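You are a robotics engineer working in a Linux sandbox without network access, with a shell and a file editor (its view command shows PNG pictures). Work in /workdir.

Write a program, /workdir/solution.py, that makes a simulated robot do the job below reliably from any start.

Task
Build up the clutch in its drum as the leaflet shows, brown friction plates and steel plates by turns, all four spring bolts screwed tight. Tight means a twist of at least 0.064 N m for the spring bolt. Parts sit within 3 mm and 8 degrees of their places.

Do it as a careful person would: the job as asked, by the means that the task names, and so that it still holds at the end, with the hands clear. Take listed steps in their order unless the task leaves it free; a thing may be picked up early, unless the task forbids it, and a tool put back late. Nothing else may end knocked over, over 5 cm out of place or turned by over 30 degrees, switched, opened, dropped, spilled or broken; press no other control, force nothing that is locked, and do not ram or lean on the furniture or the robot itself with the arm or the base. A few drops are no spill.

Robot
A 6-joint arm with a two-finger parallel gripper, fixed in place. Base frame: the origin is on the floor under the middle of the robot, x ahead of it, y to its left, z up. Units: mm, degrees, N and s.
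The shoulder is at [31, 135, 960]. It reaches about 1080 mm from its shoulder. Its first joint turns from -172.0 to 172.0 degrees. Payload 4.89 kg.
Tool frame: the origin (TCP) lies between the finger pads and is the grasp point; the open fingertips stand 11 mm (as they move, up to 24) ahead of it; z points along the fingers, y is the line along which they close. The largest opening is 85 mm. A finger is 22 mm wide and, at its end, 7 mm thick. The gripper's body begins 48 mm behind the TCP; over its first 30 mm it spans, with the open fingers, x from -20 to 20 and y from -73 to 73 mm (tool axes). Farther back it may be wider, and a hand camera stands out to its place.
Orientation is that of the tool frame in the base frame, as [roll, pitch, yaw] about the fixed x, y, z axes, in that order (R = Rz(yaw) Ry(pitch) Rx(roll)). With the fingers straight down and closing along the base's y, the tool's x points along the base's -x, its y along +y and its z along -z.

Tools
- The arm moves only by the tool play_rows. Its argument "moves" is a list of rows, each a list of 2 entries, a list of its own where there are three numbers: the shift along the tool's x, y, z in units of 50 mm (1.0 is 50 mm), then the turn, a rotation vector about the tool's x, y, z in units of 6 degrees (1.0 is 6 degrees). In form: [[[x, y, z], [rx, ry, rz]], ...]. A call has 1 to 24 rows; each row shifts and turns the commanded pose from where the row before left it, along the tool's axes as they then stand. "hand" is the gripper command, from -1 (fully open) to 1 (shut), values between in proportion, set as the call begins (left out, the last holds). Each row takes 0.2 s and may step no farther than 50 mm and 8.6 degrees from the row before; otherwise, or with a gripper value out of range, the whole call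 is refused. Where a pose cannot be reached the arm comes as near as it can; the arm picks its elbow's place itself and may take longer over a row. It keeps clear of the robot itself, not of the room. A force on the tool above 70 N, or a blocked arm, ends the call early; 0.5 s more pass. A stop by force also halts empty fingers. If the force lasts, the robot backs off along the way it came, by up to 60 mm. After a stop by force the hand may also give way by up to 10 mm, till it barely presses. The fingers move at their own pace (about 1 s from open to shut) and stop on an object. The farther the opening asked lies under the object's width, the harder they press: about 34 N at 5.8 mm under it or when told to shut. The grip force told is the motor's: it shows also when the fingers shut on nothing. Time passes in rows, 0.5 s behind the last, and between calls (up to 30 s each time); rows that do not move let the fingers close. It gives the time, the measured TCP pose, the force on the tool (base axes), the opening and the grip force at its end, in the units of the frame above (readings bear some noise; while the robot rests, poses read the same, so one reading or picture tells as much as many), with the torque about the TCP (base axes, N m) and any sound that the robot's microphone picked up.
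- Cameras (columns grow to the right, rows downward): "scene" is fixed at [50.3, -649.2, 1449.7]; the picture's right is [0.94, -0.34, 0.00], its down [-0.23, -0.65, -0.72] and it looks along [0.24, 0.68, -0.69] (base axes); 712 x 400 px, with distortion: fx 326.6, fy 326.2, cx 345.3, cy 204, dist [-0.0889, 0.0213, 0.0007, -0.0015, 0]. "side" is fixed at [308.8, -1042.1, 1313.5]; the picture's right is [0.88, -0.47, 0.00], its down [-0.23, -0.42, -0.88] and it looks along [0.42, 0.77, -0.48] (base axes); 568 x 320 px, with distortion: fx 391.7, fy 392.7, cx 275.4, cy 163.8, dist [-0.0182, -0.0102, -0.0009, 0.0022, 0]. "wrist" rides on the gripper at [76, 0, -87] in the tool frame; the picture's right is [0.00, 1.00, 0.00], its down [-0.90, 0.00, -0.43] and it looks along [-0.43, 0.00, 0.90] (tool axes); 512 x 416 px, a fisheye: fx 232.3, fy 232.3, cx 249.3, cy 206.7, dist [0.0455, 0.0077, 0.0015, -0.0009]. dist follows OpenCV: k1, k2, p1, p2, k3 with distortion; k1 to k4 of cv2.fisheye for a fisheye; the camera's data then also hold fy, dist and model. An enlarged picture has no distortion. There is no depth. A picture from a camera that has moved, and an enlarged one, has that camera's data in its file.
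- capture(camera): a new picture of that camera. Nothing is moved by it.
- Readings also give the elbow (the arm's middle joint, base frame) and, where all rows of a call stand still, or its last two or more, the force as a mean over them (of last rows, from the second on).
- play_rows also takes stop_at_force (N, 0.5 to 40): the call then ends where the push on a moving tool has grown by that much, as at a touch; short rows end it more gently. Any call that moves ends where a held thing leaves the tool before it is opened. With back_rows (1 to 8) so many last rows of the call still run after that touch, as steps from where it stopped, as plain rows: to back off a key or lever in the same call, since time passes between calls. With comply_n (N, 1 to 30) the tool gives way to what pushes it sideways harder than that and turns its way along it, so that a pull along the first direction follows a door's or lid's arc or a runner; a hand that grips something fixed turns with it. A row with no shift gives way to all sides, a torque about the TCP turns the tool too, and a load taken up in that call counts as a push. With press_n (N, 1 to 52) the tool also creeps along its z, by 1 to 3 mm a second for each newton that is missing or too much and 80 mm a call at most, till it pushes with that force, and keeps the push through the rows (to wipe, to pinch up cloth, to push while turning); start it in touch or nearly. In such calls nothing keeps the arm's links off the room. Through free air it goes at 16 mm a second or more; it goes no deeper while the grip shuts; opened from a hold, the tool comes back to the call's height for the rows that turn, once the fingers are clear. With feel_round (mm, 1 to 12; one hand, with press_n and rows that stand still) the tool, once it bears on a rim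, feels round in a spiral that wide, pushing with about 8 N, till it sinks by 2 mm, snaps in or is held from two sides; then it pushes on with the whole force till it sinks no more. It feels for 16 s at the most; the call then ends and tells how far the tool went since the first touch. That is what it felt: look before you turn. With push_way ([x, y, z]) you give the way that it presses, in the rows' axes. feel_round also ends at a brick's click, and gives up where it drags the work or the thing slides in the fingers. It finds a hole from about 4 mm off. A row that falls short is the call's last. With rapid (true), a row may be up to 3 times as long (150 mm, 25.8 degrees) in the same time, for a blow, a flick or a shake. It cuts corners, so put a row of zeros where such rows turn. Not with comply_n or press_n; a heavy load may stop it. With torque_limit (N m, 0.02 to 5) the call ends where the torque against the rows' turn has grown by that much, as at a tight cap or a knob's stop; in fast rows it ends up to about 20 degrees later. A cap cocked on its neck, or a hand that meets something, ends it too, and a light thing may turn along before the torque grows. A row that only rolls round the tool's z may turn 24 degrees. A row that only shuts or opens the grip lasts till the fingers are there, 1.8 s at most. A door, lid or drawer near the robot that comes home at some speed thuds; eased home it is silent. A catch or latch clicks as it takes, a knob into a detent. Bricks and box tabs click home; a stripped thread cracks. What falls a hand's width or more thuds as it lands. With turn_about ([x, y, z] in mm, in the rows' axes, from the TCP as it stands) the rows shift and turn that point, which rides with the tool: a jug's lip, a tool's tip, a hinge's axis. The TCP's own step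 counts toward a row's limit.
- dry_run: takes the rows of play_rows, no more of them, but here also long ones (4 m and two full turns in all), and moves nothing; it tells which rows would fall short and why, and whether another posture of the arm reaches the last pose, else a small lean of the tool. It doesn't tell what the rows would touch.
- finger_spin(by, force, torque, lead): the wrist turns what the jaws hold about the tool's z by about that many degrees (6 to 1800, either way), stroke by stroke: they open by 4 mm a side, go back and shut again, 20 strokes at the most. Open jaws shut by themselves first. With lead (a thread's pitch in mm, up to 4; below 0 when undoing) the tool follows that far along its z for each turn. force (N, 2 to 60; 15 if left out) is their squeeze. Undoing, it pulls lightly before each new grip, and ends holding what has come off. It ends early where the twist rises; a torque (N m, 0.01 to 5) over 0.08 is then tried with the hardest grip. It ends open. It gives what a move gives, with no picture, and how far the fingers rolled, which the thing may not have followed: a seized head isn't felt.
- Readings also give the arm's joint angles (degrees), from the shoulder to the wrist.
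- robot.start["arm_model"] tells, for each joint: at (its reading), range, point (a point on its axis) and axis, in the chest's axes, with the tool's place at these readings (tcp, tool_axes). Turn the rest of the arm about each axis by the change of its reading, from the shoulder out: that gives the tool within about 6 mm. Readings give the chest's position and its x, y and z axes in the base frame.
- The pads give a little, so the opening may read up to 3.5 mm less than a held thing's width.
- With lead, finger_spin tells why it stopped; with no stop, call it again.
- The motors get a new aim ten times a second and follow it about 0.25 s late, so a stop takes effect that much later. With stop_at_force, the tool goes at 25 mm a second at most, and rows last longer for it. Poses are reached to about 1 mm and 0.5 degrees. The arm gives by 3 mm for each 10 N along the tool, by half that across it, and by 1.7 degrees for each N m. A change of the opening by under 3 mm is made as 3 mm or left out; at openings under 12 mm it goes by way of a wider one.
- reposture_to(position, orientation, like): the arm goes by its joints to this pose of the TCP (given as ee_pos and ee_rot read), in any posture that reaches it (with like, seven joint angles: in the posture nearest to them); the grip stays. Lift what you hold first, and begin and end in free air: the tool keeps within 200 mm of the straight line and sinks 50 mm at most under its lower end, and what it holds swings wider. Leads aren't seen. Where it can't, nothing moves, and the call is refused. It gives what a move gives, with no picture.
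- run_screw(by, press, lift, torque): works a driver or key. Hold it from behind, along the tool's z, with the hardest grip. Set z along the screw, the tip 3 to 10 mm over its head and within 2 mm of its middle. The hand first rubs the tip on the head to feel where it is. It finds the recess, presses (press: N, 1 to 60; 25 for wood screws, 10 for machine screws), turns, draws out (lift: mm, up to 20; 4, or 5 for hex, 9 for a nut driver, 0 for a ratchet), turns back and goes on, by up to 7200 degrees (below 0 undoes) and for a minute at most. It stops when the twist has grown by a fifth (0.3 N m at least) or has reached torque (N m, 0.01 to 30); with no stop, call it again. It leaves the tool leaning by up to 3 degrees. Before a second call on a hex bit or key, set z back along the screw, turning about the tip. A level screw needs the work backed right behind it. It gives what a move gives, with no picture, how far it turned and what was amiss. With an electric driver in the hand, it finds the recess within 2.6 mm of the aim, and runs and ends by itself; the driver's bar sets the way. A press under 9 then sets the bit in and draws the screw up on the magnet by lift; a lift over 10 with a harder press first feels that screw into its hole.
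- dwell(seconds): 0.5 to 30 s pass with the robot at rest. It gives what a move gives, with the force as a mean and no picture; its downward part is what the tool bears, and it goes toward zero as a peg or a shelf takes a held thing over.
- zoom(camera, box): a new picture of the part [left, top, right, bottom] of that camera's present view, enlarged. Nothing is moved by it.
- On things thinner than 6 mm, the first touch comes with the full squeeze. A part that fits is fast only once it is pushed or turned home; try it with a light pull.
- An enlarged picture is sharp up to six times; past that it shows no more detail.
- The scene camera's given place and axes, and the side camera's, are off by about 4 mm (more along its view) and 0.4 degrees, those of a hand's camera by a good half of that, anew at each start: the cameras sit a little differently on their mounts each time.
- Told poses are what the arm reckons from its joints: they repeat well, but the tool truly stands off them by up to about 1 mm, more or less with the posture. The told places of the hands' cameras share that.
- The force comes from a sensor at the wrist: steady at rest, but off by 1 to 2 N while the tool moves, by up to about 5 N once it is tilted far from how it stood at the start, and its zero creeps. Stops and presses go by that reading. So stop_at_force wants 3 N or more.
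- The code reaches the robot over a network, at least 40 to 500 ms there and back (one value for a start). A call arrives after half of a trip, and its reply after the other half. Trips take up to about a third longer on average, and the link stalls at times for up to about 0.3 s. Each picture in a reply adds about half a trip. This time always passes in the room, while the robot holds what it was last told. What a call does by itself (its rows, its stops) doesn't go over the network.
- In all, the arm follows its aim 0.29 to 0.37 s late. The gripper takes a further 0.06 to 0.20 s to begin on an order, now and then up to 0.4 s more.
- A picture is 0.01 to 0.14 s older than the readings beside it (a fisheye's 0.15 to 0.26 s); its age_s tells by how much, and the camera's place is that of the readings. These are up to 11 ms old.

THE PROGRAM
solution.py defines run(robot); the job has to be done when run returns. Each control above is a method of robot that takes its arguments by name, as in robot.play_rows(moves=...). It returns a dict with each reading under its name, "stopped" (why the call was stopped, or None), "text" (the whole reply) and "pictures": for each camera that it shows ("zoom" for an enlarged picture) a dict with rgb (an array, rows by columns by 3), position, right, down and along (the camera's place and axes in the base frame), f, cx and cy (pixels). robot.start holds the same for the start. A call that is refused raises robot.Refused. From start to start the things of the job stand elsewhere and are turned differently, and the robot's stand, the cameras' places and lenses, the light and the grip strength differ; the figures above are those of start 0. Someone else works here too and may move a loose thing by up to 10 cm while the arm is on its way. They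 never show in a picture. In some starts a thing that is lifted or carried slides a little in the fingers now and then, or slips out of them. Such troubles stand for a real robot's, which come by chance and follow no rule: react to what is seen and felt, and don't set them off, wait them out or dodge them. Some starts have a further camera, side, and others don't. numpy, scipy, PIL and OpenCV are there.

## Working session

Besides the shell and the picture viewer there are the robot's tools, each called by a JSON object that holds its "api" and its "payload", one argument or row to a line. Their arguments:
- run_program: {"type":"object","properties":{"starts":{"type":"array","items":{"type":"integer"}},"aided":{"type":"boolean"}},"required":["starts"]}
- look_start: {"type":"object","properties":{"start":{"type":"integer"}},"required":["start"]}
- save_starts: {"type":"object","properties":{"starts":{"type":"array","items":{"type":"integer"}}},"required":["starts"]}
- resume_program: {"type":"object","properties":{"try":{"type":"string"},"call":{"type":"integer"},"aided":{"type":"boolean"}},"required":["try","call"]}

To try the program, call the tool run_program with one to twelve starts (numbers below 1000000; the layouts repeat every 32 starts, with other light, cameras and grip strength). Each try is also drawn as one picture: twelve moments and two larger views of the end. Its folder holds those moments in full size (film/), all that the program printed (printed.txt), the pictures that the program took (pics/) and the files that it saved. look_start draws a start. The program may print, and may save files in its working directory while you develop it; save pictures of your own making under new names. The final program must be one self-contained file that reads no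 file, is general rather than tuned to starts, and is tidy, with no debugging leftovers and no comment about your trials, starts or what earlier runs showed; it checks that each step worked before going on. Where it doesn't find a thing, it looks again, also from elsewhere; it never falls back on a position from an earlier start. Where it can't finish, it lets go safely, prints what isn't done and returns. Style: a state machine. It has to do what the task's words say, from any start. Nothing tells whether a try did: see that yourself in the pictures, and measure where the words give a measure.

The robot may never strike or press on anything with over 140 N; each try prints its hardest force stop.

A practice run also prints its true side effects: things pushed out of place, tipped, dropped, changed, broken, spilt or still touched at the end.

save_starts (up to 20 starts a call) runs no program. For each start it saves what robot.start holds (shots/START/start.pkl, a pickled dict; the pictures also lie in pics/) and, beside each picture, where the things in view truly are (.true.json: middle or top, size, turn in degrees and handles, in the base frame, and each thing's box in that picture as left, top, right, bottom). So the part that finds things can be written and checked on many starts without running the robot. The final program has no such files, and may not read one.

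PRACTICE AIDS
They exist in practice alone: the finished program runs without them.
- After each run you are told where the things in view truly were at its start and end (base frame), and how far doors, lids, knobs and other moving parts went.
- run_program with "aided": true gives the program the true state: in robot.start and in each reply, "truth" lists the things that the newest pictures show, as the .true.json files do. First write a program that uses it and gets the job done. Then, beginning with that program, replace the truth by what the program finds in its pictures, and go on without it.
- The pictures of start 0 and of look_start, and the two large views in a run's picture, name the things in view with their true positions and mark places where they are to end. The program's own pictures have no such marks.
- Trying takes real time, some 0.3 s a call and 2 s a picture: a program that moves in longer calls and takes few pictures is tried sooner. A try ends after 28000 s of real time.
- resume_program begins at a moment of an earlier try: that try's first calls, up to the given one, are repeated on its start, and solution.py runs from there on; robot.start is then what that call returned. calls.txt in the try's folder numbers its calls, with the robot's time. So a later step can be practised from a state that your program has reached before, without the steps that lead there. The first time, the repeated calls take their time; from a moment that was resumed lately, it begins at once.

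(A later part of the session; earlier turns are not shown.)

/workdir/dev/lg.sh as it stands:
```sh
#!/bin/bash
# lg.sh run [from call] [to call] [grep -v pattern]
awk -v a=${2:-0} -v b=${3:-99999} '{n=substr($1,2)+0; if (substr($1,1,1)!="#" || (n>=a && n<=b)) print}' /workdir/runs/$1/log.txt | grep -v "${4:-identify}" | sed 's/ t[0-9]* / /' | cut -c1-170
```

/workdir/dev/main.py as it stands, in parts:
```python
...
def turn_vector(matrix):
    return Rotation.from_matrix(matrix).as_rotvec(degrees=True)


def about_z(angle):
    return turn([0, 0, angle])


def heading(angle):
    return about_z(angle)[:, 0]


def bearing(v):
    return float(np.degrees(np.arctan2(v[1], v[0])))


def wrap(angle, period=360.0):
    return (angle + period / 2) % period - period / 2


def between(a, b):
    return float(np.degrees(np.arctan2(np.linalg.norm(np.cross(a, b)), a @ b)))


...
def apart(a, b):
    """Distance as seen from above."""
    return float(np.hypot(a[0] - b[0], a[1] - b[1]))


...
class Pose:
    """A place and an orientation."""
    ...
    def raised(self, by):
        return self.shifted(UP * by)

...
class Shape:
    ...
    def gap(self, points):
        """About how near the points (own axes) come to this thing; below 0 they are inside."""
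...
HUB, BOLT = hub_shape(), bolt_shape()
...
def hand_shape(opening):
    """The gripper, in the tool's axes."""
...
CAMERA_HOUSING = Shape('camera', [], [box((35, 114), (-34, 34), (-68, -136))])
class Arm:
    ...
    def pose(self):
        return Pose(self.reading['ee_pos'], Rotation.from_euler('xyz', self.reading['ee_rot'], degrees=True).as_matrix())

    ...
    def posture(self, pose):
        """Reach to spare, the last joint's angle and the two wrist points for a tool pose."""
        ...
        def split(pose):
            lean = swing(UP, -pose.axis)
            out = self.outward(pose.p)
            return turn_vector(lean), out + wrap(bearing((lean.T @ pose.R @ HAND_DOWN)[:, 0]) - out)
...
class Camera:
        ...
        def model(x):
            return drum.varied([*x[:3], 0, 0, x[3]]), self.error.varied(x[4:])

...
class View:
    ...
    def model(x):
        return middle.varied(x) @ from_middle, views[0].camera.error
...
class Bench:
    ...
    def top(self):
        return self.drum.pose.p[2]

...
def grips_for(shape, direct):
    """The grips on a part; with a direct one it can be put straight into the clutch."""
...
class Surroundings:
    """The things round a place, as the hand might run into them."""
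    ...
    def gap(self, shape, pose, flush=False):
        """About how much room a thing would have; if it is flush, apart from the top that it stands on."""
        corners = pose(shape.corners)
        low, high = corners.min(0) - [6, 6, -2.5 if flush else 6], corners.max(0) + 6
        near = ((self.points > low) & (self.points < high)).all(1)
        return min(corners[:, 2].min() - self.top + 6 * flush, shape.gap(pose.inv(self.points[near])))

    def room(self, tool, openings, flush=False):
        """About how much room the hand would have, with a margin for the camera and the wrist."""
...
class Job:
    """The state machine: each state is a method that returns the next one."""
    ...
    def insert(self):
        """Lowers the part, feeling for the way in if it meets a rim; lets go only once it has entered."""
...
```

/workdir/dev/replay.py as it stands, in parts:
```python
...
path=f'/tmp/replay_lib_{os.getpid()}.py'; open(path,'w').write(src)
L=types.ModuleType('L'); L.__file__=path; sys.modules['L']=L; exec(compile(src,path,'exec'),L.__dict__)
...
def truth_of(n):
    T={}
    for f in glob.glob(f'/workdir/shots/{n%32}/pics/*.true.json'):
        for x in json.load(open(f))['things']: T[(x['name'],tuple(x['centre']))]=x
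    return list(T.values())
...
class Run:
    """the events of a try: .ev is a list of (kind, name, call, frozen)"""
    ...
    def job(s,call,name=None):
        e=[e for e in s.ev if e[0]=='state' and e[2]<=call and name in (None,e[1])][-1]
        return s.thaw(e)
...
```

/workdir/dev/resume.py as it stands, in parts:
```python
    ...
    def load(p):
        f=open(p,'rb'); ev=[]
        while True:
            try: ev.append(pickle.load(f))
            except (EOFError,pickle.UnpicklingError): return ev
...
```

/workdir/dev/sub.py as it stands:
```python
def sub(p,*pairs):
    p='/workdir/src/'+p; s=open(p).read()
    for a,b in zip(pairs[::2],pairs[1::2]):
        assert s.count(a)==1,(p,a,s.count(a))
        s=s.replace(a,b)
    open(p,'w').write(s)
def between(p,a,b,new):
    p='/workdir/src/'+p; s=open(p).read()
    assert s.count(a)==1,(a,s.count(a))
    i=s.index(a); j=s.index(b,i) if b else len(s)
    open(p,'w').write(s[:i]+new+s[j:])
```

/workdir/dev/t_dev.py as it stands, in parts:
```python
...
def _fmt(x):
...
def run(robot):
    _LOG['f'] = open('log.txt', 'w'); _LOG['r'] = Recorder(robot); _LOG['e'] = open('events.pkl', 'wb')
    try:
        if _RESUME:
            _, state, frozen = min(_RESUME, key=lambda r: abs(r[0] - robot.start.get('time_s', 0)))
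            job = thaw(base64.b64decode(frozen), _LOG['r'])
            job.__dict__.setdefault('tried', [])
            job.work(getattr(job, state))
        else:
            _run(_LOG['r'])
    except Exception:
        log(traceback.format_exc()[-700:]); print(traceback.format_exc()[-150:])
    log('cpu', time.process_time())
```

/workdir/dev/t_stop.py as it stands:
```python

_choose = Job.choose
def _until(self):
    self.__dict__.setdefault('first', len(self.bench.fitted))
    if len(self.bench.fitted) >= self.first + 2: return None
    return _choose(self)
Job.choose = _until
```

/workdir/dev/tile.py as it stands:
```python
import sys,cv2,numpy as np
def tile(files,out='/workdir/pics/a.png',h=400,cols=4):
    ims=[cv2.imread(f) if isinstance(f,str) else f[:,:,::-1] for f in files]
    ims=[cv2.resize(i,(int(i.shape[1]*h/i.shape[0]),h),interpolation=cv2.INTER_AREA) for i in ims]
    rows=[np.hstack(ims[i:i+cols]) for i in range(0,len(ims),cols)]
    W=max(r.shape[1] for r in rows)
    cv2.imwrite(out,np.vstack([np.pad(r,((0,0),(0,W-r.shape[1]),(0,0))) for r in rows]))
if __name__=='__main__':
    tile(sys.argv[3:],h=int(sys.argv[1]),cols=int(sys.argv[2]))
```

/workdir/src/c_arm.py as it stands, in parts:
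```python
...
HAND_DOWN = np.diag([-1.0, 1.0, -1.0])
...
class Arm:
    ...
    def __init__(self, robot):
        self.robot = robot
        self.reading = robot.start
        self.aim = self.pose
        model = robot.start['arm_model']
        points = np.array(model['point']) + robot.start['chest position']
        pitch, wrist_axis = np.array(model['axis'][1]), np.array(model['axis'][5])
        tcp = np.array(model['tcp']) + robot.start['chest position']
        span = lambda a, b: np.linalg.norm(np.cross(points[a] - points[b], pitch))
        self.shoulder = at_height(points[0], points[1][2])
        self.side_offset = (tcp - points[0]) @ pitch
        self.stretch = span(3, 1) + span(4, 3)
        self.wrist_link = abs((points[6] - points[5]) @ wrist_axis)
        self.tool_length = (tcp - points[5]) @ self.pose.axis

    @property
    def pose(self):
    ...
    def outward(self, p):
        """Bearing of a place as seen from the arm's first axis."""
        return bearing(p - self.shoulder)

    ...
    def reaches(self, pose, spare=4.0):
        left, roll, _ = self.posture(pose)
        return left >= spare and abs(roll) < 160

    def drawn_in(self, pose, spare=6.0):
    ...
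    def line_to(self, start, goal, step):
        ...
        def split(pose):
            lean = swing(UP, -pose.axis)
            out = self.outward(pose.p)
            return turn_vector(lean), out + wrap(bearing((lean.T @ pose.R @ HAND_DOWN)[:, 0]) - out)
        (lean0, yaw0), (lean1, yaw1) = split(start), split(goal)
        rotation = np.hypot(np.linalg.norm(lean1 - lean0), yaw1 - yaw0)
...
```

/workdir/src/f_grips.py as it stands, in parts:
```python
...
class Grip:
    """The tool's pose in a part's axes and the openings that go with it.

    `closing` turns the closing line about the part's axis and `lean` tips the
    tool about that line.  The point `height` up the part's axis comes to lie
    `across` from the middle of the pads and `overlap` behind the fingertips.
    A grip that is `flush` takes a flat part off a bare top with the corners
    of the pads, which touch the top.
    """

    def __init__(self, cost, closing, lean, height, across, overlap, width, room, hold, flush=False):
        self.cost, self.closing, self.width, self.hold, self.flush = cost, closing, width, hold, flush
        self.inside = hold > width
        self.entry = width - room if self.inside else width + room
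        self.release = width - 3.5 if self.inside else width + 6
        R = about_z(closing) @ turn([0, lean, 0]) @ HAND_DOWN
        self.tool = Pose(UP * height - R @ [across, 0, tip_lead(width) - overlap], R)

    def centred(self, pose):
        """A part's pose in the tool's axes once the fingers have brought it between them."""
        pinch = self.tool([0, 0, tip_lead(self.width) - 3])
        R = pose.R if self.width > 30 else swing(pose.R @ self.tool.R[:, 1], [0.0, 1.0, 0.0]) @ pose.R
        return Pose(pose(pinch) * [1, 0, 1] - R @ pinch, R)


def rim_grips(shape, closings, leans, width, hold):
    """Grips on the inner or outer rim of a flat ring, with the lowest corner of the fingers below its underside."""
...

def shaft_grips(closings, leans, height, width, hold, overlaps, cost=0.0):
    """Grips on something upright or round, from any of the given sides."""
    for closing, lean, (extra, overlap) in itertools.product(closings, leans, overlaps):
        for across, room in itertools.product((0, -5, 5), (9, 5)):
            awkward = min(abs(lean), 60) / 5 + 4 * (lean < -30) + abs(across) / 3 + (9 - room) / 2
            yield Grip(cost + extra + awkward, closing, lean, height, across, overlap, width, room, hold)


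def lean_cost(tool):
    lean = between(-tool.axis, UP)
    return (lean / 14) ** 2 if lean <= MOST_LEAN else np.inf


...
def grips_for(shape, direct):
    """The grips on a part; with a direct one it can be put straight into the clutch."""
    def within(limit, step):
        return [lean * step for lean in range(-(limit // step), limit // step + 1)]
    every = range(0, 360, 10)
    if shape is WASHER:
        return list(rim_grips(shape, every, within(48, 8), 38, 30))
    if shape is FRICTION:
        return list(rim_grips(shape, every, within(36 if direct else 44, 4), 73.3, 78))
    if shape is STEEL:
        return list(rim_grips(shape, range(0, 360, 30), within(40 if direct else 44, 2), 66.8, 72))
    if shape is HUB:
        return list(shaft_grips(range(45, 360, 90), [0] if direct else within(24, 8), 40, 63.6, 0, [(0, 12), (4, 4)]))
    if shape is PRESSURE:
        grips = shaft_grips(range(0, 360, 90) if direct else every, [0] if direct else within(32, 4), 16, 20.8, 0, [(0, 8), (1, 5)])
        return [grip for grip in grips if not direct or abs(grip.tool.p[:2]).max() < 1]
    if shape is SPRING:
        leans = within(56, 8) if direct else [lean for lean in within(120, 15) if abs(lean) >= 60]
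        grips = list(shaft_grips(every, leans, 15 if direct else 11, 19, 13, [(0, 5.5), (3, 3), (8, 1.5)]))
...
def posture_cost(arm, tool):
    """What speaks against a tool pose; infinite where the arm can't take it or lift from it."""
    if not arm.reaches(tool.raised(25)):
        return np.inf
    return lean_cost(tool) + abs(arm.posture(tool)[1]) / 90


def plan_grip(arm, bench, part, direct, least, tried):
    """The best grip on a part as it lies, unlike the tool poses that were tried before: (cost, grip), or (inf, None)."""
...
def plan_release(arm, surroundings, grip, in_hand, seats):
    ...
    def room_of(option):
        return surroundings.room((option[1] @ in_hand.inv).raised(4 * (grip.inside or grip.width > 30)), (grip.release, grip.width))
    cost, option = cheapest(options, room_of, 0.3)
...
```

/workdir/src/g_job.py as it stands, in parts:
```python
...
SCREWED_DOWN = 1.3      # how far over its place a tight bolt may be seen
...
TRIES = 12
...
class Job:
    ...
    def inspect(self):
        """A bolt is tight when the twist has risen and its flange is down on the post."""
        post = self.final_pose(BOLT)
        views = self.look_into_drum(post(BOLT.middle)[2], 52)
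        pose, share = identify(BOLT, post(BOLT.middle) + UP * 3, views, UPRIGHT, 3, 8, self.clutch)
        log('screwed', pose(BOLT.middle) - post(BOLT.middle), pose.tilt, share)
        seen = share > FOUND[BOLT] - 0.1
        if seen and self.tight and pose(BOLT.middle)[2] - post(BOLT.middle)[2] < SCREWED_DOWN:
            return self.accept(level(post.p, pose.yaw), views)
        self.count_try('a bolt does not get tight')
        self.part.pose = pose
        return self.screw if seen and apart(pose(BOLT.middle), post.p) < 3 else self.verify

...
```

```bash
cd /workdir && grep -n -E "identify|survey|choose|GiveUp|locate|touch" runs/031_start229/log.txt | grep -v -E "spring|bolt|washer" | cut -c1-150 | tail -40; cat dev/replay.py
```

```text
15:#26 t50 identify [868.7 -514.0 748.3] <rack [867.3 -512.8 750.6] y161 t0.2> 0.91 2
16:#30 t65 identify [806.8 -375.4 743.8] <steel [807.2 -373.2 748.5] y23 t3.2> 0.14 2
17:#30 t65 identify [740.0 -214.3 743.8] <steel [743.0 -214.6 743.9] y24 t1.9> 0.13 2
18:#30 t65 identify [753.7 -67.0 743.8] <steel [756.9 -64.7 735.5] y16 t0.0> 0.00 1
19:#30 t65 identify [741.9 -253.6 743.8] <steel [743.2 -249.5 747.1] y1 t2.2> 0.12 2
20:#30 t65 identify [785.1 -214.3 743.8] <steel [782.4 -216.8 751.7] y13 t1.6> 0.16 2
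21:#30 t65 identify [767.5 -353.8 743.8] <steel [765.2 -352.2 747.7] y30 t3.2> 0.13 2
22:#30 t65 identify [712.5 -351.8 743.8] <steel [707.8 -352.3 750.8] y20 t4.2> 0.09 2
23:#30 t65 identify [773.4 -245.7 743.8] <steel [768.3 -243.7 751.7] y-1 t0.9> 0.13 2
24:#30 t65 identify [751.8 -210.4 813.9] <steel [753.7 -214.9 805.7] y3 t1.3> 0.14 2
25:#30 t65 identify [879.4 -300.7 743.8] <steel [878.6 -302.4 744.2] y25 t1.5> 0.13 2
26:#30 t65 identify [897.1 -163.2 757.8] <steel [894.1 -171.1 766.2] y4 t0.0> 0.00 1
27:#30 t65 identify [745.9 -112.2 757.8] <steel [747.1 -101.0 749.3] y28 t1.0> 0.16 2
37:#30 t65 identify [755.7 -232.9 752.3] <kit [755.5 -231.9 754.7] y0 t0.2> 0.52 2
38:#30 t65 identify [758.7 -202.9 752.3] <kit [760.7 -197.2 756.1] y-7 t1.6> 0.13 2
39:#30 t65 identify [755.7 -262.9 752.3] <kit [753.7 -267.0 752.4] y179 t3.6> 0.18 2
40:#30 t65 identify [782.7 -229.9 752.3] <kit [783.3 -231.7 743.3] y-85 t2.2> 0.15 2
41:#30 t65 identify [764.7 -157.9 752.3] <kit [763.9 -159.6 755.0] y-102 t0.6> 0.18 1
42:#30 t65 identify [683.7 -232.9 752.3] <kit [678.9 -230.8 754.8] y-0 t1.1> 0.22 2
43:#30 t65 identify [833.7 -226.9 752.3] <kit [835.4 -231.4 758.0] y3 t2.9> 0.21 1
44:#30 t65 identify [728.7 -229.9 752.3] <kit [732.5 -231.1 754.6] y180 t1.0> 0.18 2
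45:#30 t65 identify [782.7 -259.9 752.3] <kit [779.5 -264.9 745.2] y-46 t1.8> 0.12 2
46:#30 t65 identify [833.7 -313.9 752.3] <kit [834.6 -313.7 743.8] y177 t1.4> 0.15 1
47:#30 t65 survey {'steel plate': 1}
48:#35 t78 identify [768.3 -558.6 757.8] <steel [767.7 -557.1 758.2] y15 t1.2> 0.99 2
59:#55 t113 choose <hub [752.6 -82.7 764.4] y-3 t0.3> False 0.33
60:#58 t120 locate <hub [752.2 -83.1 765.1] y-3 t0.1> [-0.4 -0.4 0.7] 0.91
69:#75 t150 choose <friction [923.7 224.1 760.0] y15 t0.7> False 2.01
70:#78 t160 locate <friction [923.3 223.6 760.2] y15 t0.6> [-0.4 -0.6 0.2] 0.75
80:#95 t190 choose <steel [968.8 -469.2 757.5] y18 t0.3> False 20.33
81:#98 t197 locate <steel [968.2 -469.2 757.5] y18 t0.1> [-0.6 0.0 0.0] 0.96
91:#115 t228 choose <friction [910.6 74.8 758.7] y25 t0.5> False 2.77
92:#118 t238 locate <friction [910.2 74.3 759.4] y25 t0.6> [-0.4 -0.6 0.7] 0.71
102:#135 t267 choose <pressure [780.1 -507.5 769.1] y78 t0.2> True 0.02
103:#138 t274 locate <pressure [779.8 -507.7 769.5] y78 t0.1> [-0.3 -0.2 0.4] 0.96
108:#149 t294 choose <steel [767.7 -557.1 758.2] y15 t1.2> False 5.46
109:#152 t301 locate <steel [767.8 -557.7 757.3] y16 t0.2> [0.1 -0.6 -0.9] 0.99
119:#169 t333 choose <friction [764.6 238.4 759.6] y25 t1.0> False 3.49
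120:#172 t342 locate <friction [763.8 237.8 759.7] y25 t0.6> [-0.7 -0.6 0.1] 0.70
130:#189 t372 GiveUp: there is no room to grip the steel plate
"""replays a recorded try offline against the present sources; stops at the record's end or at a differing call"""
import sys,pickle,subprocess,glob,numpy as np,cv2,types,json
sys.path.insert(0,'/workdir/dev')
src=''.join(open(f).read() for f in sorted(glob.glob('/workdir/src/[a-z]_*.py')))+open('/workdir/dev/t_dev.py').read()
import os
path=f'/tmp/replay_lib_{os.getpid()}.py'; open(path,'w').write(src)
L=types.ModuleType('L'); L.__file__=path; sys.modules['L']=L; exec(compile(src,path,'exec'),L.__dict__)
from tile import tile
class End(BaseException): pass
def unpack(r):
    if isinstance(r,dict) and r.get('pictures'):
        r=dict(r); r['pictures']={k:{**v,'rgb':cv2.imdecode(v['rgb'],1)} for k,v in r['pictures'].items()}
    return r
def records(run):
    f=open(f'/workdir/runs/{run}/record.pkl','rb'); out=[]
    while True:
        try: out.append(pickle.load(f))
        except (EOFError,pickle.UnpicklingError): return out
class Replay:
    class Refused(Exception): pass
    def __init__(s,run,until=1e9):
        s.rec=records(run); s.start=unpack(s.rec[0]); s.n=0; s.t=0; s.until=until
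    def __getattr__(s,name):
        def call(**kw):
            if s.n+1>=len(s.rec) or s.n>=s.until: raise End('end of record')
            n,k,r=s.rec[s.n+1]
            if n!=name: raise End(f'call {s.n+1}: {name} instead of {n}')
            s.n+=1
            if isinstance(r,str): raise s.Refused(r)
            s.t=r.get('time_s',s.t)
            return unpack(r)
        return call
VIEWS=[]
_look=L.Camera.look
def look(self,*a):
    v=_look(self,*a); VIEWS.append(v); del VIEWS[:-40]; return v
L.Camera.look=look
JOBS=[]
_init=L.Job.__init__
def init(self,r): JOBS.append(self); _init(self,r)
L.Job.__init__=init
def replay(run,until=1e9,quiet=False,events=False):
    L._LOG['e']=open(f'/workdir/runs/{run}/events.pkl','wb') if events else None
    r=Replay(run,until); L._LOG['r']=r; L._LOG['f']=open('/dev/null','w') if quiet else sys.stdout; VIEWS.clear()
    try: L._run(r)
    except End as e:
        if not quiet: print('stopped:',e)
    L._LOG['f']=sys.stdout
    return JOBS[-1]
def draw(view,things,scale=2,others=None,blue=False,dot=1):
    im=view.image if not blue else np.dstack([view.blue]*3)*0.6+view.image*0.4
    im=cv2.resize(im.clip(0,255).astype(np.uint8),None,fx=scale,fy=scale,interpolation=cv2.INTER_CUBIC)
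    for t in things:
        shape,pose=t
        e=L.visible_edges(shape,pose,view,[o for o in (things if others is None else others) if o is not t and tuple(o)[0] is not L.RACK])
        if not len(e): continue
        e=L.placed(e,pose)
        px,n,f=view.match(shape,e,3.0)
        p=view.pixels(e[:,:3]); ok=f&(abs(((px-p)*n).sum(1))<max(1,(0.5 if shape is L.SPRING else 0.25)/view.grain(pose.p)))
        for q,k in zip(p,ok):
            cv2.circle(im,tuple(((q+0.5)*scale*16-8).astype(int).tolist()),int(12*scale*dot),(0,255,0) if k else (255,0,0),-1,cv2.LINE_AA,4)
    return im
def truth_of(n):
    T={}
    for f in glob.glob(f'/workdir/shots/{n%32}/pics/*.true.json'):
        for x in json.load(open(f))['things']: T[(x['name'],tuple(x['centre']))]=x
    return list(T.values())
def crop(v,things,p,r,size=300,others=(),blue=False,scale=3):
    p=np.array(p,float); im=draw(v,things,scale,others,blue,max(0.6,2.2*2*r/v.grain(p)/size))
    c=(v.pixels(p)+0.5)*scale-0.5; s=r/v.grain(p)*scale; h=size/2
    return cv2.warpAffine(im,np.array([[h/s,0,h-c[0]*h/s],[0,h/s,h-c[1]*h/s]]),(size,size),flags=cv2.INTER_AREA)
class Run:
    """the events of a try: .ev is a list of (kind, name, call, frozen)"""
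    def __init__(s,run):
        s.name=run; s.rec=records(run); s.ev=[]; f=open(f'/workdir/runs/{run}/events.pkl','rb')
        while True:
            try: s.ev.append(pickle.load(f))
            except (EOFError,pickle.UnpicklingError): break
        s.camera=L.thaw([e for e in s.ev if e[0]=='state'][-1][3]).camera
    def view(s,n,opening=None,centre=(0,0,0)):
        r=unpack(s.rec[n][2])
        v=L.View(r['pictures']['zoom'],s.camera,r['opening'] if opening is None else opening,centre); v.n=n; v.opening=opening; return v
    def thaw(s,e,views=True): return L.thaw(e[3],None,s.view if views else None)
    def job(s,call,name=None):
        e=[e for e in s.ev if e[0]=='state' and e[2]<=call and name in (None,e[1])][-1]
        return s.thaw(e)
    def fits(s,shape=None,where=None,calls=None):
        for e in s.ev:
            if e[0]!='state' and (where is None or e[1] in where) and (calls is None or e[2] in calls) and (shape is None or s.thaw(e,False)[0][0] is shape):
                a,k,out=s.thaw(e); yield types.SimpleNamespace(kind=e[0],where=e[1],n=e[2],shape=a[0],guess=a[1],views=a[2],args=a,kw=k,pose=out[0],share=out[1],others=k.get('others',a[-1] if isinstance(a[-1],(list,tuple)) and len(a)>5 else ()))
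if __name__=='__main__':
    replay(sys.argv[1],int(sys.argv[2]) if len(sys.argv)>2 else 1e9)
```

```bash
cd /workdir && grep -h -E "choose <steel" runs/0*_start{5,37,229}/log.txt | cut -c1-100; ls -d runs/*start{5,37,229}; cat > /tmp/a.py <<'E'
import sys; sys.path.insert(0,'/workdir/dev')
from replay import *
R=Run('031_start229'); job=R.job(189,'choose')
arm=job.arm; b=job.bench
print(arm.shoulder,arm.stretch,arm.side_offset,arm.wrist_link,arm.tool_length)
p=[t for t in b.loose if t.shape is L.STEEL][0]; print(L._fmt(p), L.apart(p.middle,arm.shoulder))
S=L.Surroundings(arm,b,p.middle,but=p)
out=[]
for direct in (True,False):
  out=[]
  for g in L.grips_for(L.STEEL,direct):
    tool=p.pose@g.tool
    out.append((arm.posture(tool.raised(25))[0],arm.posture(tool)[0],L.between(-tool.axis,L.UP),g.cost,g,tool))
  out.sort(key=lambda o:-o[0])
  for o in out[:8]: print(direct,np.round(o[:4],1),round(arm.posture(o[5])[1]),round(S.room(o[5],(o[4].entry,o[4].width),o[4].flush),1))
E
python3 /tmp/a.py
```

```text
#91 t194 choose <steel [967.5 -467.5 757.2] y18 t0.6> False 13.38
#131 t274 choose <steel [918.1 -609.8 755.9] y2 t0.1> False 20.21
#114 t244 choose <steel [966.8 -468.3 756.9] y18 t0.3> False 18.36
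#154 t325 choose <steel [917.1 -610.2 756.6] y2 t0.2> False 26.35
#208 t435 choose <steel [765.9 -557.0 756.8] y16 t0.2> False 13.24
#118 t254 choose <steel [966.4 -467.7 757.4] y18 t0.4> False 14.08
#158 t333 choose <steel [917.3 -609.7 756.8] y2 t0.2> False 24.28
#212 t442 choose <steel [766.4 -557.0 757.0] y16 t0.3> False 8.82
#95 t190 choose <steel [968.8 -469.2 757.5] y18 t0.3> False 20.33
#149 t294 choose <steel [767.7 -557.1 758.2] y15 t1.2> False 5.46
runs/010_start5
runs/014_start5
runs/016_start37
runs/018_start37
runs/020_start37
runs/029_start229
runs/031_start229
[ 60.   0. 960.] 816.976804683861 133.98063000000002 99.99855000000001 242.0
<steel [919.0 -611.0 757.0] y2 t0.2> 1054.1980481976993
True [ 7.1  5.5 39.8  8. ] 167 -0.1
True [ 7.1  5.5 39.8  8. ] -13 -5.1
True [ 6.9  5.4 39.8 10. ] 167 1.7
True [ 6.9  5.4 39.8 10. ] -13 -3.8
True [ 6.6  5.2 39.8 28. ] 167 6.0
True [ 6.6  5.2 39.8 28. ] -13 -2.4
True [ 2.6  1.3 37.8  7.6] 167 -0.1
True [ 2.6  1.3 37.8  7.6] -13 -1.7
False [15.1 13.1 43.8 28.8] 168 6.0
False [15.1 13.1 43.8 28.8] -12 -9.0
False [15.1 13.  43.8 10.8] 168 1.7
False [15.1 13.  43.8 10.8] -12 -10.4
False [15.  12.9 43.8  8.8] 168 -0.1
False [15.  12.9 43.8  8.8] -12 -11.8
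False [11.3  9.4 41.8  8.4] -13 -8.4
False [11.3  9.4 41.8  8.4] 167 0.1
```

```bash
cd /workdir && cat > /tmp/a.py <<'E'
import sys; sys.path.insert(0,'/workdir/dev')
from replay import *
for n in range(16):
    s=pickle.load(open(f'/workdir/shots/{n}/start.pkl','rb'))
    m=s['arm_model']; p0=np.array(m['point'][0])+s['chest position']
    T=truth_of(n)
    d={}
    for t in T:
        k=t['name'].split()[-2][:5]+t['name'].split()[-1][:2]; d.setdefault(k,[]).append(round(L.apart(t['centre'],p0)))
    print(n,np.round(p0),{k:max(v) for k,v in d.items() if max(v)>850})
print(m['range'])
R=Run('031_start229'); job=R.job(189,'choose')
arm=job.arm; b=job.bench
p=[t for t in b.loose if t.shape is L.STEEL][0]
S=L.Surroundings(arm,b,p.middle,but=p)
for g in L.grips_for(L.STEEL,True):
    tool=p.pose@g.tool
    if arm.posture(tool.raised(25))[0]>2 and abs(arm.posture(tool)[1])<100:
        wrist=np.array(arm.posture(tool)[2])
        print(round(L.between(-tool.axis,L.UP)),g.cost,'cam',round(S.gap(L.CAMERA_HOUSING,tool),1),'low',round(tool(L.CAMERA_HOUSING.corners)[:,2].min()-b.top,1),'hand',round(S.gap(L.hand_shape(round(g.width)),tool,g.flush),1))
# last joint against the roll
import itertools
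for r in R.rec[1:400:25]:
    if isinstance(r[2],dict) and 'joint angles' in r[2]:
        arm.reading=r[2]; print(round(arm.posture(arm.pose)[1]), r[2]['joint angles'])
E
python3 /tmp/a.py
```

```text
0 [ 60.   0. 960.] {'steelpl': 970, 'presspl': 857}
1 [ 60.  -0. 960.] {'steelpl': 1005}
2 [ 60.   0. 960.] {'frictpl': 857, 'steelpl': 907}
3 [ 60.   0. 960.] {'frictpl': 913, 'steelpl': 937}
4 [ 60.   0. 960.] {'frictpl': 950}
5 [ 60.  -0. 960.] {'frictpl': 892, 'steelpl': 1053, 'presspl': 880, 'clutcsp': 853}
6 [ 60.   0. 960.] {'steelpl': 956}
7 [ 60.   0. 960.] {'frictpl': 923, 'steelpl': 958}
8 [ 60.   0. 960.] {'frictpl': 899, 'steelpl': 1045}
9 [ 60.   0. 960.] {'frictpl': 941}
10 [ 60.   0. 960.] {'frictpl': 880, 'steelpl': 1021, 'presspl': 862}
11 [ 60.  -0. 960.] {'frictpl': 889, 'steelpl': 1059, 'presspl': 964}
12 [ 60.  -0. 960.] {'steelpl': 1020, 'presspl': 861}
13 [ 60.  -0. 960.] {'frictpl': 888, 'steelpl': 1012, 'presspl': 918, 'clutcsp': 922}
14 [ 60.   0. 960.] {'steelpl': 975}
15 [ 60.   0. 960.] {'steelpl': 997, 'clutcsp': 873}
[[-170.0, 170.0], [-95.0, 112.0], [0.0, 0.0], [2.0, 164.0], [-66.0, 273.0], [-170.0, 170.0], [-175.0, 175.0]]
40 8.0 cam -5.1 low 12.1 hand 1.1
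40 10.0 cam -3.8 low 13.9 hand 2.4
40 28.0 cam -2.4 low 15.9 hand 6.0
38 7.6 cam -1.7 low 16.8 hand 1.2
38 9.6 cam -0.5 low 18.5 hand 2.4
-16 [-16.1, 0.0, 0.0, 102.7, 102.7, 90.0, -16.1]
1 [-19.6, 64.0, 0.0, 33.6, 96.8, 90.0, 0.5]
-75 [-19.7, 62.0, 0.0, 32.3, 94.3, 90.0, -74.8]
-23 [-37.8, 80.3, 0.0, 20.0, 126.0, 78.6, -22.7]
-32 [-46.9, 68.0, 0.0, 27.4, 96.6, 89.7, -32.4]
3 [8.3, 47.8, 0.0, 78.4, 126.2, 89.9, 3.3]
```

```bash
cd /workdir && python3 dev/odd.py 031_ -n100 | grep -v -E "spring insert True (1[45]|2[012])\.|held washer|pressure insert True 27|<pressure .*True|spring place \[0.0 0.0 0.0\]|^#[0-9]+ felt \[|END" | awk '/^==/{print;next} {split($1,a,"#"); if (a[2]>300) print}' | cut -c1-110
```

```text
== 031_start224
#483 choose <bolt [584.0 -315.8 750.4] y-164 t113.9> True 51.71
#495 aside 2.24 P[629.5 -137.0 741.2][48.8 37.8 -95.7]
#505 locate <bolt [629.6 -144.8 745.3] y-98 t53.1> [2.8 1.1 -1.8] 0.17
== 031_start225
#332 held spring [-0.6 -0.5 1.0] [0.0 6.2 0.0] 0.74
#334 held spring [-0.3 -0.1 1.0] [-0.1 3.7 -0.0] 0.72
#382 screwed [1.3 -1.1 -0.3] 2.87 0.76
#395 bolt place [1.4 1.2 0.0] 0.75
#404 verify bolt [1.3 1.5 -0.3] 2.25 -63.52 0.70
#418 screwed [1.0 1.2 -0.1] 2.60 0.75
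#433 bolt insert True 5.98 [-0.6 -0.1 6.0] [0.5 0.5 1.3]
#456 screwed [-1.4 1.3 -0.2] 2.34 0.81
#469 bolt place [-1.4 -1.3 0.0] 0.82
#478 verify bolt [-1.1 -1.5 -0.3] 2.27 -61.79 0.87
#492 screwed [-1.1 -0.8 -0.2] 2.12 0.82
== 031_start226
#397 screwed [0.9 -0.2 -0.5] 1.90 0.79
#506 screwed [-0.4 -0.2 1.1] 2.77 0.72
== 031_start227
#349 spring carry 20.62 [888.0 -82.2 818.2]
#351 spring place [0.0 0.8 0.0] 0.43
#353 spring insert True 16.30 [0.2 -0.4 16.3] [0.6 1.2 -2.5]
#471 choose <bolt [727.2 -71.0 765.5] y32 t178.3> True 55.44
#477 locate <bolt [727.5 -71.1 764.9] y2 t176.3> [0.2 -0.1 -0.6] 0.47
#484 aside 7.71 P[699.8 3.7 741.8][39.5 46.6 -92.2]
#506 bolt insert True 4.56 [-0.7 -1.0 4.6] [-1.1 -0.6 1.5]
== 031_start228
#318 choose <spring [667.2 -446.8 758.2] y6 t1.1> False 45.15
#332 held spring [-1.8 0.9 -0.9] [0.1 0.5 0.0] 0.76
== 031_start229
== 031_start231
#302 spring down False -0.23 [0.1 -1.6 -0.2]
#317 choose <bolt [669.7 -197.9 764.3] y-19 t3.0> True 23.81
#328 aside 7.54 P[700.0 -18.1 741.1][-36.3 -51.2 -101.3]
#333 choose <spring [713.5 -188.0 759.5] y-11 t0.6> False 25.82
#471 locate <bolt [700.9 -8.3 748.0] y-110 t53.6> [0.4 -0.0 -0.2] 0.58
#480 held bolt [-1.3 -0.4 -0.8] [-0.0 -1.5 7.5] 0.54
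== 031_start232
#328 spring carry 20.05 [888.0 -196.1 817.6]
#330 held spring [0.3 -0.0 0.3] [0.1 -0.7 -0.1] 0.33
#330 slid [1.4 0.1 -1.3] [0.1 -10.6 -0.1] 0.40
#377 screwed [-0.0 0.8 -1.0] 2.76 0.71
#413 screwed [-0.8 0.6 -0.2] 2.66 0.80
== 031_start233
#312 held spring [0.8 -0.7 0.1] [-0.1 -5.6 -0.2] 0.70
#337 held spring [-0.5 -0.4 0.3] [-0.0 2.5 -0.0] 0.39
#337 slid [9.3 -0.6 -4.3] [0.1 16.5 0.1] 0.71
== 031_start236
#334 verify spring [1.6 -1.3 -0.0] 0.53 -0.34 0.99
#334 choose <spring [756.2 -365.9 748.4] y-68 t99.7> False 43.46
#339 locate <spring [755.9 -365.7 749.3] y-59 t101.9> [-0.3 0.2 0.9] 0.59
#347 spring carry 29.85 [837.6 -283.7 817.4]
#350 held spring [-1.4 -0.6 -0.2] [-0.1 0.1 -0.1] 0.73
#373 STOPPED stopped in row 6: the held thing left the tool; the commanded pose is now the measured one
#373 dropped stopped in row 6: the held thing left the tool; the commanded pose is now the measured one P[679.
#417 screwed [0.8 -0.8 -0.2] 1.93 0.78
#453 choose <bolt [643.3 -234.9 749.7] y-7 t112.5> True 41.70
#459 locate <bolt [643.8 -235.1 750.0] y-6 t112.9> [0.4 -0.2 0.3] 0.57
#465 aside 21.16 P[643.4 -201.2 754.9][-70.1 96.5 45.5]
#470 choose <bolt [646.9 -189.9 749.9] y72 t113.8> True 39.26
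#481 aside 14.18 P[644.1 -180.1 740.9][-34.6 46.1 67.9]
#522 choose <bolt [657.9 -439.9 761.7] y102 t179.6> True 66.14
#534 aside 23.34 P[650.2 -180.3 755.0][100.1 -55.5 14.2]
#539 choose <bolt [646.7 -190.4 750.9] y22 t114.1> True 37.45
#544 locate <bolt [645.4 -190.1 750.3] y14 t112.8> [-1.2 0.3 -0.5] 0.56
#550 aside 9.78 P[644.1 -180.1 741.0][-30.1 -70.4 -149.2]
#572 bolt insert True 5.69 [-0.3 -0.1 5.7] [-2.3 0.6 0.7]
== 031_start237
#423 screwed [0.0 -0.4 -1.1] 2.26 0.70
== 031_start239
#403 choose <bolt [639.1 -298.6 766.4] y91 t179.5> True 62.95
#409 locate <bolt [639.2 -298.4 766.9] y-36 t178.3> [0.1 0.2 0.5] 0.49
#416 aside 5.10 P[656.7 -167.4 740.9][-53.3 -22.2 -68.9]
#426 locate <bolt [659.2 -159.1 747.8] y-68 t52.7> [0.5 -0.9 0.3] 0.59
#437 bolt insert True 5.56 [-0.4 0.2 5.6] [-0.1 0.4 1.2]
#460 choose <bolt [594.3 -304.4 766.5] y-120 t178.3> True 63.95
#465 locate <bolt [594.6 -305.0 766.5] y-100 t179.9> [0.3 -0.6 0.1] 0.58
#471 aside 26.86 P[656.4 -168.6 755.0][31.9 145.3 96.6]
#473 STOPPED stopped in row 1: the held thing left the tool; the commanded pose is now the measured one
#476 choose <bolt [659.0 -157.6 764.1] y176 t114.1> True 33.50
#481 locate <bolt [659.4 -157.9 764.7] y174 t120.7> [0.4 -0.3 0.5] 0.05
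#491 on clutch <bolt [837.7 -198.6 818.9] y133 t157.7> 0.52
#509 bolt place [0.3 -1.0 0.0] 0.98
```

```bash
cd /workdir && dev/lg.sh 031_start227 155 182 | cut -c1-130 | grep -v "0\.[012][0-9] [12]$"; echo; dev/lg.sh 031_start236 205 232 | cut -c1-130| grep -v "0\.[012][0-9] [12]$"; cat dev/resume.py dev/t_exp.py
```

```text
#155 verify steel [0.3 -0.7 -0.3] 0.21 0.09 0.87
#155 hub 0.23 0.90
#155 choose <friction [741.6 357.8 759.7] y27 t0.7> False 2.11
#158 locate <friction [742.0 357.8 759.5] y27 t0.2> [0.4 0.0 -0.2] 0.72
#158 grasp lean 0.00 entry 68.30 cost 2.00 
#162 down False 0.60 [-0.2 -0.7 0.6]
#163 gripped 78.40 0.20
#164 carry 0.07 [869.5 -63.9 807.1]
#166 held friction [-0.9 -0.6 0.3] [0.9 -0.0 1.5] 0.11
#166 slid [-9.6 0.0 -6.1] [0.1 23.7 -0.2] 0.18
#166 dropped None P[868.5 -64.1 860.7][-31.4 -176.9 1.0]
#174 choose <friction [901.5 350.5 759.5] y17 t0.8> False 2.71
#177 locate <friction [901.5 350.2 759.5] y17 t0.3> [-0.0 -0.4 0.0] 0.73
#177 grasp lean 0.00 entry 68.30 cost 2.00 
#181 down False -0.34 [0.1 0.1 -0.3]
#182 gripped 78.00 0.00

#205 verify steel [0.2 -0.8 -0.2] 0.21 0.16 0.91
#205 hub 0.13 0.84
#205 choose <friction [677.7 -4.3 758.7] y15 t0.6> False 2.09
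#208 locate <friction [677.4 -4.1 759.4] y15 t0.3> [-0.3 0.2 0.8] 0.73
#208 grasp lean 0.00 entry 64.30 cost 0.00 
#212 down False -0.02 [0.2 0.7 -0.0]
#213 gripped 79.20 0.20
#214 carry 0.10 [819.1 -265.5 806.9]
#216 held friction [0.8 0.3 -1.4] [-1.1 -0.3 -1.4] 0.08
#216 slid [5.9 0.2 -3.8] [-1.1 -15.2 -1.1] 0.11
#216 dropped None P[818.6 -264.7 856.2][30.6 177.2 -0.2]
#224 choose <friction [677.8 -3.9 758.9] y15 t0.2> False 6.24
#227 locate <friction [677.4 -3.9 759.9] y15 t0.5> [-0.4 0.0 1.0] 0.79
#227 grasp lean 0.00 entry 64.30 cost 0.00 
#231 down False -0.39 [-0.1 -0.2 -0.4]
#232 gripped 78.00 0.10
"""resume.py run:call[:state] ...: writes dev/t_res.py, which restores the job at the last state begun by that call"""
import sys,pickle,base64
out=[]
for arg in sys.argv[1:]:
    run,call,*name=arg.split(':')
    def load(p):
        f=open(p,'rb'); ev=[]
        while True:
            try: ev.append(pickle.load(f))
            except (EOFError,pickle.UnpicklingError): return ev
    e=[e for e in load(f'/workdir/runs/{run}/events.pkl') if e[0]=='state' and e[2]<=int(call) and (not name or e[1]==name[0])][-1]
    rec=load(f'/workdir/runs/{run}/record.pkl'); r=[x[2] for x in rec[1:e[2]+1] if isinstance(x[2],dict) and 'time_s' in x[2]][-1]
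    out.append((r['time_s'],e[1],base64.b64encode(e[3])))
    print(run,'state',e[1],'call',e[2],'time',r['time_s'])
open('/workdir/dev/t_res.py','w').write(f'\n_RESUME = {out!r}\n')

def _exp(self):
    arm, bench = self.arm, self.bench
    part = next(t for t in bench.loose if t.shape is WASHER)
    home = part.middle + [6, -140, 0]
    for lean, side, d, hold in [(45, 10, 0, 30), (45, 10, 0, 30), (45, 10, 0.5, 30), (45, 10, -1, 30), (45, 14, 0, 30), (45, 6, 0, 30), (45, 10, 0, 0), (56, 10, 0, 30), (56, 14, 0, 30), (35, 10, 0, 30), (35, 10, -1, 30), (25, 10, 0, 30), (25, 10, -1, 30), (12, 10, 0, 30), (12, 10, -1, 30), (0, 0, -1, 30), (0, 0, -3, 30), (0, 0, -6, 30), (-45, 10, 0, 30)]:
        arm.set_hand(60)
        view = self.view_from(self.pointing_at(part.middle, 90), part.middle, 45)
        pose, share = identify(WASHER, part.middle, [view], [np.eye(3)], 12, 2)
        part.pose = level(view.on_plane(pose(WASHER.middle), bench.top + 1) - UP)
        out = bench.drum.pose.yaw
        R = hand_down(out + 180 * (lean < 0) * 0, turn(-abs(lean) * heading(out + 90)) @ UP) if lean >= 0 else hand_down(out, turn(abs(lean) * heading(out + 90)) @ UP)
        corner = 11 * -np.sign(R[2, 0]) if lean else 0
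        tool = Pose(part.pose.p - R @ [corner, 0, tip_lead(38)], R).shifted(heading(out) * (side - 10) * (lean != 0))
        if not arm.reaches(tool.raised(40)): continue
        arm.set_hand(42)
        arm.move(tool.raised(40), tool.raised(12), settle=True)
        s = arm.move(tool.raised(-4), step=1, stop_at_force=3)
        z0, f0 = arm.pose.p[2], arm.force[2]
        if d: arm.move(arm.aim.raised(d), step=2)
        f1, z1 = arm.force[2], arm.pose.p[2]
        arm.set_hand(hold)
        a = (arm.opening, arm.reading['grasp_force'], arm.force[2], arm.lost_load)
        at = arm.aim
        arm.move(arm.aim.raised(8), arm.aim.raised(40), step=8)
        held = arm.reading['grasp_force'] > 3
        b = ''
        if held:
            guess = level(part.pose.p + UP * 40)
            pose, sh = identify(WASHER, guess(WASHER.middle), [self.camera.look(guess.p, 40)], [turn([0, t, 0]) for t in range(-40, 41, 10)], 4, 4)
            b = (pose.p - guess.p, pose.tilt, sh)
        log('EXP', lean, side, d, hold, f'{bool(s)} touch {z0 - tool.p[2]:.1f} f{f0:.1f} at {z1 - z0:.1f} f{f1:.1f}', a, 'lifted', arm.opening, arm.reading['grasp_force'], b)
        if held:
            shift = (home - part.middle) * [1, 1, 0]
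            arm.move(at.shifted(shift).raised(20), at.shifted(shift).raised(2), step=10)
            part.pose = part.pose.shifted(shift)
        arm.set_hand(46)
        arm.move(arm.aim.raised(30))
Job.choose = _exp
```

```bash
cd /workdir && cat > /tmp/e.py <<'E'
import sys; sys.path.insert(0,'/workdir/dev')
from sub import *
sub('c_arm.py','''        return left >= spare and abs(roll) < 160
''','''        return left >= spare and abs(roll) < self.most_roll
''','''        self.tool_length = (tcp - points[5]) @ self.pose.axis
''','''        self.tool_length = (tcp - points[5]) @ self.pose.axis
        self.most_roll = np.abs(model['range'][-1]).min() - 4
''','''            out = self.outward(pose.p)
            return turn_vector(lean), out + wrap(bearing((lean.T @ pose.R @ HAND_DOWN)[:, 0]) - out)
''','''            rolled = self.outward(pose.p) - self.posture(pose)[1]
            return turn_vector(lean), rolled + wrap(bearing((lean.T @ pose.R @ HAND_DOWN)[:, 0]) - rolled)
''')
sub('f_grips.py','within(36 if direct else 44, 4)','within(36 if direct else 56, 4)','within(40 if direct else 44, 2)','within(40 if direct else 56, 2)',
'''    return lean_cost(tool) + abs(arm.posture(tool)[1]) / 90
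''','''    roll = abs(arm.posture(tool)[1])
    return lean_cost(tool) + roll / 90 + max(0.0, roll - 155) / 4
''')
sub('g_job.py','''        if seen and self.tight and pose(BOLT.middle)[2] - post(BOLT.middle)[2] < SCREWED_DOWN:
''','''        down = pose(BOLT.middle)[2] - post(BOLT.middle)[2] < SCREWED_DOWN * (2 if self.tries > TRIES / 3 else 1)
        if seen and down and self.tight:
''')
E
python3 /tmp/e.py; cat > /tmp/a.py <<'E'
import sys; sys.path.insert(0,'/workdir/dev')
from replay import *
R=Run('031_start229'); job=R.job(189,'choose')
arm=job.arm; b=job.bench; arm.most_roll=171
p=[t for t in b.loose if t.shape is L.STEEL][0]
base=p.pose
out=L.heading(arm.outward(base.p))
for d in (0,8,16,24):
  row=[]
  for yaw in range(0,30,5):
    p.pose=L.Pose(base.p+d*out,L.about_z(yaw)@base.R)
    s=''
    for direct in (True,False):
        c,g=L.plan_grip(arm,b,p,direct,0.8,[])
        if g: t=p.pose@g.tool; s=f"{'D' if direct else 'R'}{c:.0f}/l{L.between(-t.axis,L.UP):.0f}/r{arm.posture(t)[1]:.0f}{'F'*g.flush}"; break
    row.append(s or '-')
  print(1054+d,row)
E
python3 /tmp/a.py; ls -d runs/*start{8,40,72,232,11,43,107}
```

```text
1054 ['D31/l40/r167', 'D30/l40/r162', 'R30/l42/r158', 'R30/l44/r153', 'R32/l46/r149', 'R35/l52/r146']
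1062 ['R33/l44/r168', 'R32/l44/r163', 'R33/l46/r159', 'R33/l48/r155', 'R36/l54/r152', '-']
1070 ['-', 'R47/l48/r164F', 'R38/l52/r161', 'R53/l56/r158F', '-', '-']
1078 ['-', '-', '-', '-', '-', '-']
runs/016_start72
runs/020_start107
runs/020_start72
runs/029_start232
runs/031_start232ls: cannot access 'runs/*start8': No such file or directory
ls: cannot access 'runs/*start40': No such file or directory
ls: cannot access 'runs/*start11': No such file or directory
ls: cannot access 'runs/*start43': No such file or directory
```

```bash
cd /workdir && cat > /tmp/e.py <<'E'
import sys; sys.path.insert(0,'/workdir/dev')
from sub import *
sub('f_grips.py','''def shaft_grips(''','''def wall_grips(shape, closings, leans, inner, outer):
    """Grips across the wall of a flat ring, one finger inside and one outside."""
    for grip, side in itertools.product(range(0), ()):
        pass


def shaft_grips(''')
between('f_grips.py','def wall_grips(','def shaft_grips(','''def wall_grips(shape, closings, leans, inner, outer):
    """Grips across the wall of a flat ring, with one finger inside it and one outside."""
    for side in (-1, 1):
        for grip in rim_grips(shape, closings, leans, outer - inner, 0):
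            grip.cost += 10
            grip.tool = grip.tool @ Pose((0, side * (inner + outer) / 2, 0))
            yield grip


''')
sub('f_grips.py','''        return list(rim_grips(shape, every, within(36 if direct else 56, 4), 73.3, 78))
''','''        by_wall = [] if direct else wall_grips(shape, range(15, 360, 30), within(56, 4), 45, 55)
        return [*rim_grips(shape, every, within(36 if direct else 44, 4), 73.3, 78), *by_wall]
''','''        return list(rim_grips(shape, range(0, 360, 30), within(40 if direct else 56, 2), 66.8, 72))
''','''        by_wall = [] if direct else wall_grips(shape, range(0, 360, 30), within(56, 4), 40.4, 55)
        return [*rim_grips(shape, range(0, 360, 30), within(40 if direct else 44, 2), 66.8, 72), *by_wall]
''')
E
python3 /tmp/e.py; sed -n 36,58p src/f_grips.py; sed -i "s/{'F'\*g.flush}/{'F'*g.flush}{'' if g.inside else 'W'}/; s/(0,8,16,24)/(0,8,16,24,32)/" /tmp/a.py; python3 /tmp/a.py
```

```text
    middle = shape.height / 2
    for closing, lean in itertools.product(closings, leans):
        sine, cosine = abs(np.sin(np.radians(lean))), np.cos(np.radians(lean))
        for cost, below, room in [(0, 2.5 + 2 * sine, 9), (2, 2.0, 5)] + [(20, 0, 5)] * (abs(lean) >= 24):
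            corner = min(11.0, (middle + below) / max(2 * sine, 1e-6))
            yield Grip(cost + abs(lean) / 5, closing, lean, middle, np.sign(lean) * (corner - 11),
                       (middle + below - corner * sine) / cosine, width, room, hold, flush=bool(below == 0))


def wall_grips(shape, closings, leans, inner, outer):
    """Grips across the wall of a flat ring, with one finger inside it and one outside."""
    for side in (-1, 1):
        for grip in rim_grips(shape, closings, leans, outer - inner, 0):
            grip.cost += 10
            grip.tool = grip.tool @ Pose((0, side * (inner + outer) / 2, 0))
            yield grip


def shaft_grips(closings, leans, height, width, hold, overlaps, cost=0.0):
    """Grips on something upright or round, from any of the given sides."""
    for closing, lean, (extra, overlap) in itertools.product(closings, leans, overlaps):
        for across, room in itertools.product((0, -5, 5), (9, 5)):
            awkward = min(abs(lean), 60) / 5 + 4 * (lean < -30) + abs(across) / 3 + (9 - room) / 2
1054 ['D31/l40/r167', 'D30/l40/r162', 'R28/l36/r-21W', 'R29/l36/r-26W', 'R29/l36/r-32W', 'R30/l36/r-37W']
1062 ['R32/l40/r138W', 'R32/l44/r163', 'R33/l40/r160W', 'R29/l36/r-26W', 'R29/l36/r-31W', 'R33/l40/r144W']
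1070 ['R35/l44/r140W', 'R38/l48/r135W', 'R32/l40/r-20W', 'R33/l40/r155W', 'R33/l40/r150W', 'R36/l44/r145W']
1078 ['R38/l48/r141W', 'R41/l52/r137W', 'R79/l56/r164FW', 'R53/l44/r156FW', 'R40/l44/r151W', 'R38/l48/r147W']
1086 ['R48/l56/r-170W', '-', '-', '-', '-', '-']
```

```bash
cd /workdir && cat > /tmp/e.py <<'E'
import sys; sys.path.insert(0,'/workdir/dev')
from sub import *
sub('f_grips.py','range(15, 360, 30), within(56, 4), 45, 55)','range(0, 360, 30), within(56, 4), 44.3, 63.6)',
'''    A grip that is `flush` takes a flat part off a bare top with the corners
    of the pads, which touch the top.
''','''    On a flat ring the fingers reach `below` its underside; a grip that is
    `flush` takes it off a bare top, which the corners of the pads touch.
''','''hold, flush=False):
        self.cost, self.closing, self.width, self.hold, self.flush = cost, closing, width, hold, flush
''','''hold, below=None):
        self.cost, self.width, self.hold = cost, width, hold
        self.on_ring, self.flush = below is not None, bool(below == 0)
''','width, room, hold, flush=bool(below == 0))','width, room, hold, below)',
'4 * (grip.inside or grip.width > 30)','4 * grip.on_ring')
E
python3 /tmp/e.py; grep -n "\.closing" src/*.py; sed -i "s/job.__dict__.setdefault('tried', \[\])/job.arm.__dict__.setdefault('most_roll', 171)/" dev/t_dev.py
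cat > dev/t_short.py <<'E'

_choose2 = Job.choose
def _shorter(self):
    if not self.__dict__.get('short'): self.short = True; self.arm.stretch -= 18
    return _choose2(self)
Job.choose = _shorter
E
python3 dev/resume.py 031_start229:189:choose && dev/build.sh t_dev.py t_res.py t_stop.py
```

```text
031_start229 state choose call 189 time 372.3
```

{"api": "resume_program", "payload": {
  "try": "031_start229",
  "call": 189
}}

```text
start 229: the program ran to its end; ended at 497 s after 63 calls; force stops 0; side effects: none; picture: runs/032_start229/film.png
truly, at the start (base frame, mm): bronze thrust washer middle [710.0, -186.0, 758.0], turned -90.0 degrees; clutch hub middle [752.0, -82.0, 765.0], turned -93.0 degrees; brown friction plate middle [764.0, 239.0, 759.0], turned -95.0 degrees; steel plate middle [968.0, -468.0, 758.0], turned -102.0 degrees; brown friction plate middle [750.0, 90.0, 759.0], turned -85.0 degrees; steel plate middle [918.0, -610.0, 758.0], turned -88.0 degrees; brown friction plate middle [923.0, 225.0, 759.0], turned -75.0 degrees; steel plate middle [767.0, -557.0, 758.0], turned -74.0 degrees; brown friction plate middle [910.0, 75.0, 759.0], turned -65.0 degrees; pressure plate middle [779.0, -507.0, 769.0], turned -12.0 degrees; blue clutch spring middle [800.0, -186.0, 760.0], turned -90.0 degrees; blue clutch spring middle [831.0, -240.0, 760.0], turned 128.0 degrees; blue clutch spring middle [861.0, -294.0, 751.0], turned -71.0 degrees; blue clutch spring middle [755.0, -276.0, 760.0], turned -90.0 degrees; spring bolt middle [755.0, -186.0, 765.0], turned -90.0 degrees; spring bolt middle [755.0, -231.0, 765.0], turned -90.0 degrees
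truly, at the end (base frame, mm): bronze thrust washer middle [920.0, -165.0, 781.0], turned -58.0 degrees; clutch hub middle [920.0, -165.0, 807.0], turned -90.0 degrees; brown friction plate middle [920.0, -165.0, 799.0], turned -120.0 degrees; steel plate middle [920.0, -165.0, 790.0], turned -90.0 degrees; brown friction plate middle [920.0, -165.0, 804.0], turned -90.0 degrees; steel plate middle [920.0, -165.0, 801.0], turned 90.0 degrees; brown friction plate middle [920.0, -165.0, 788.0], turned -90.0 degrees; steel plate middle [920.0, -165.0, 796.0], turned -60.0 degrees; brown friction plate middle [920.0, -165.0, 793.0], turned -90.0 degrees; pressure plate middle [751.0, -83.0, 750.0], turned 22.0 degrees; blue clutch spring middle [800.0, -186.0, 760.0], turned -90.0 degrees; blue clutch spring middle [831.0, -240.0, 760.0], turned 128.0 degrees; blue clutch spring middle [861.0, -294.0, 751.0], turned -71.0 degrees; blue clutch spring middle [755.0, -276.0, 760.0], turned -90.0 degrees; spring bolt middle [755.0, -186.0, 765.0], turned -90.0 degrees; spring bolt middle [755.0, -231.0, 765.0], turned -90.0 degrees
```

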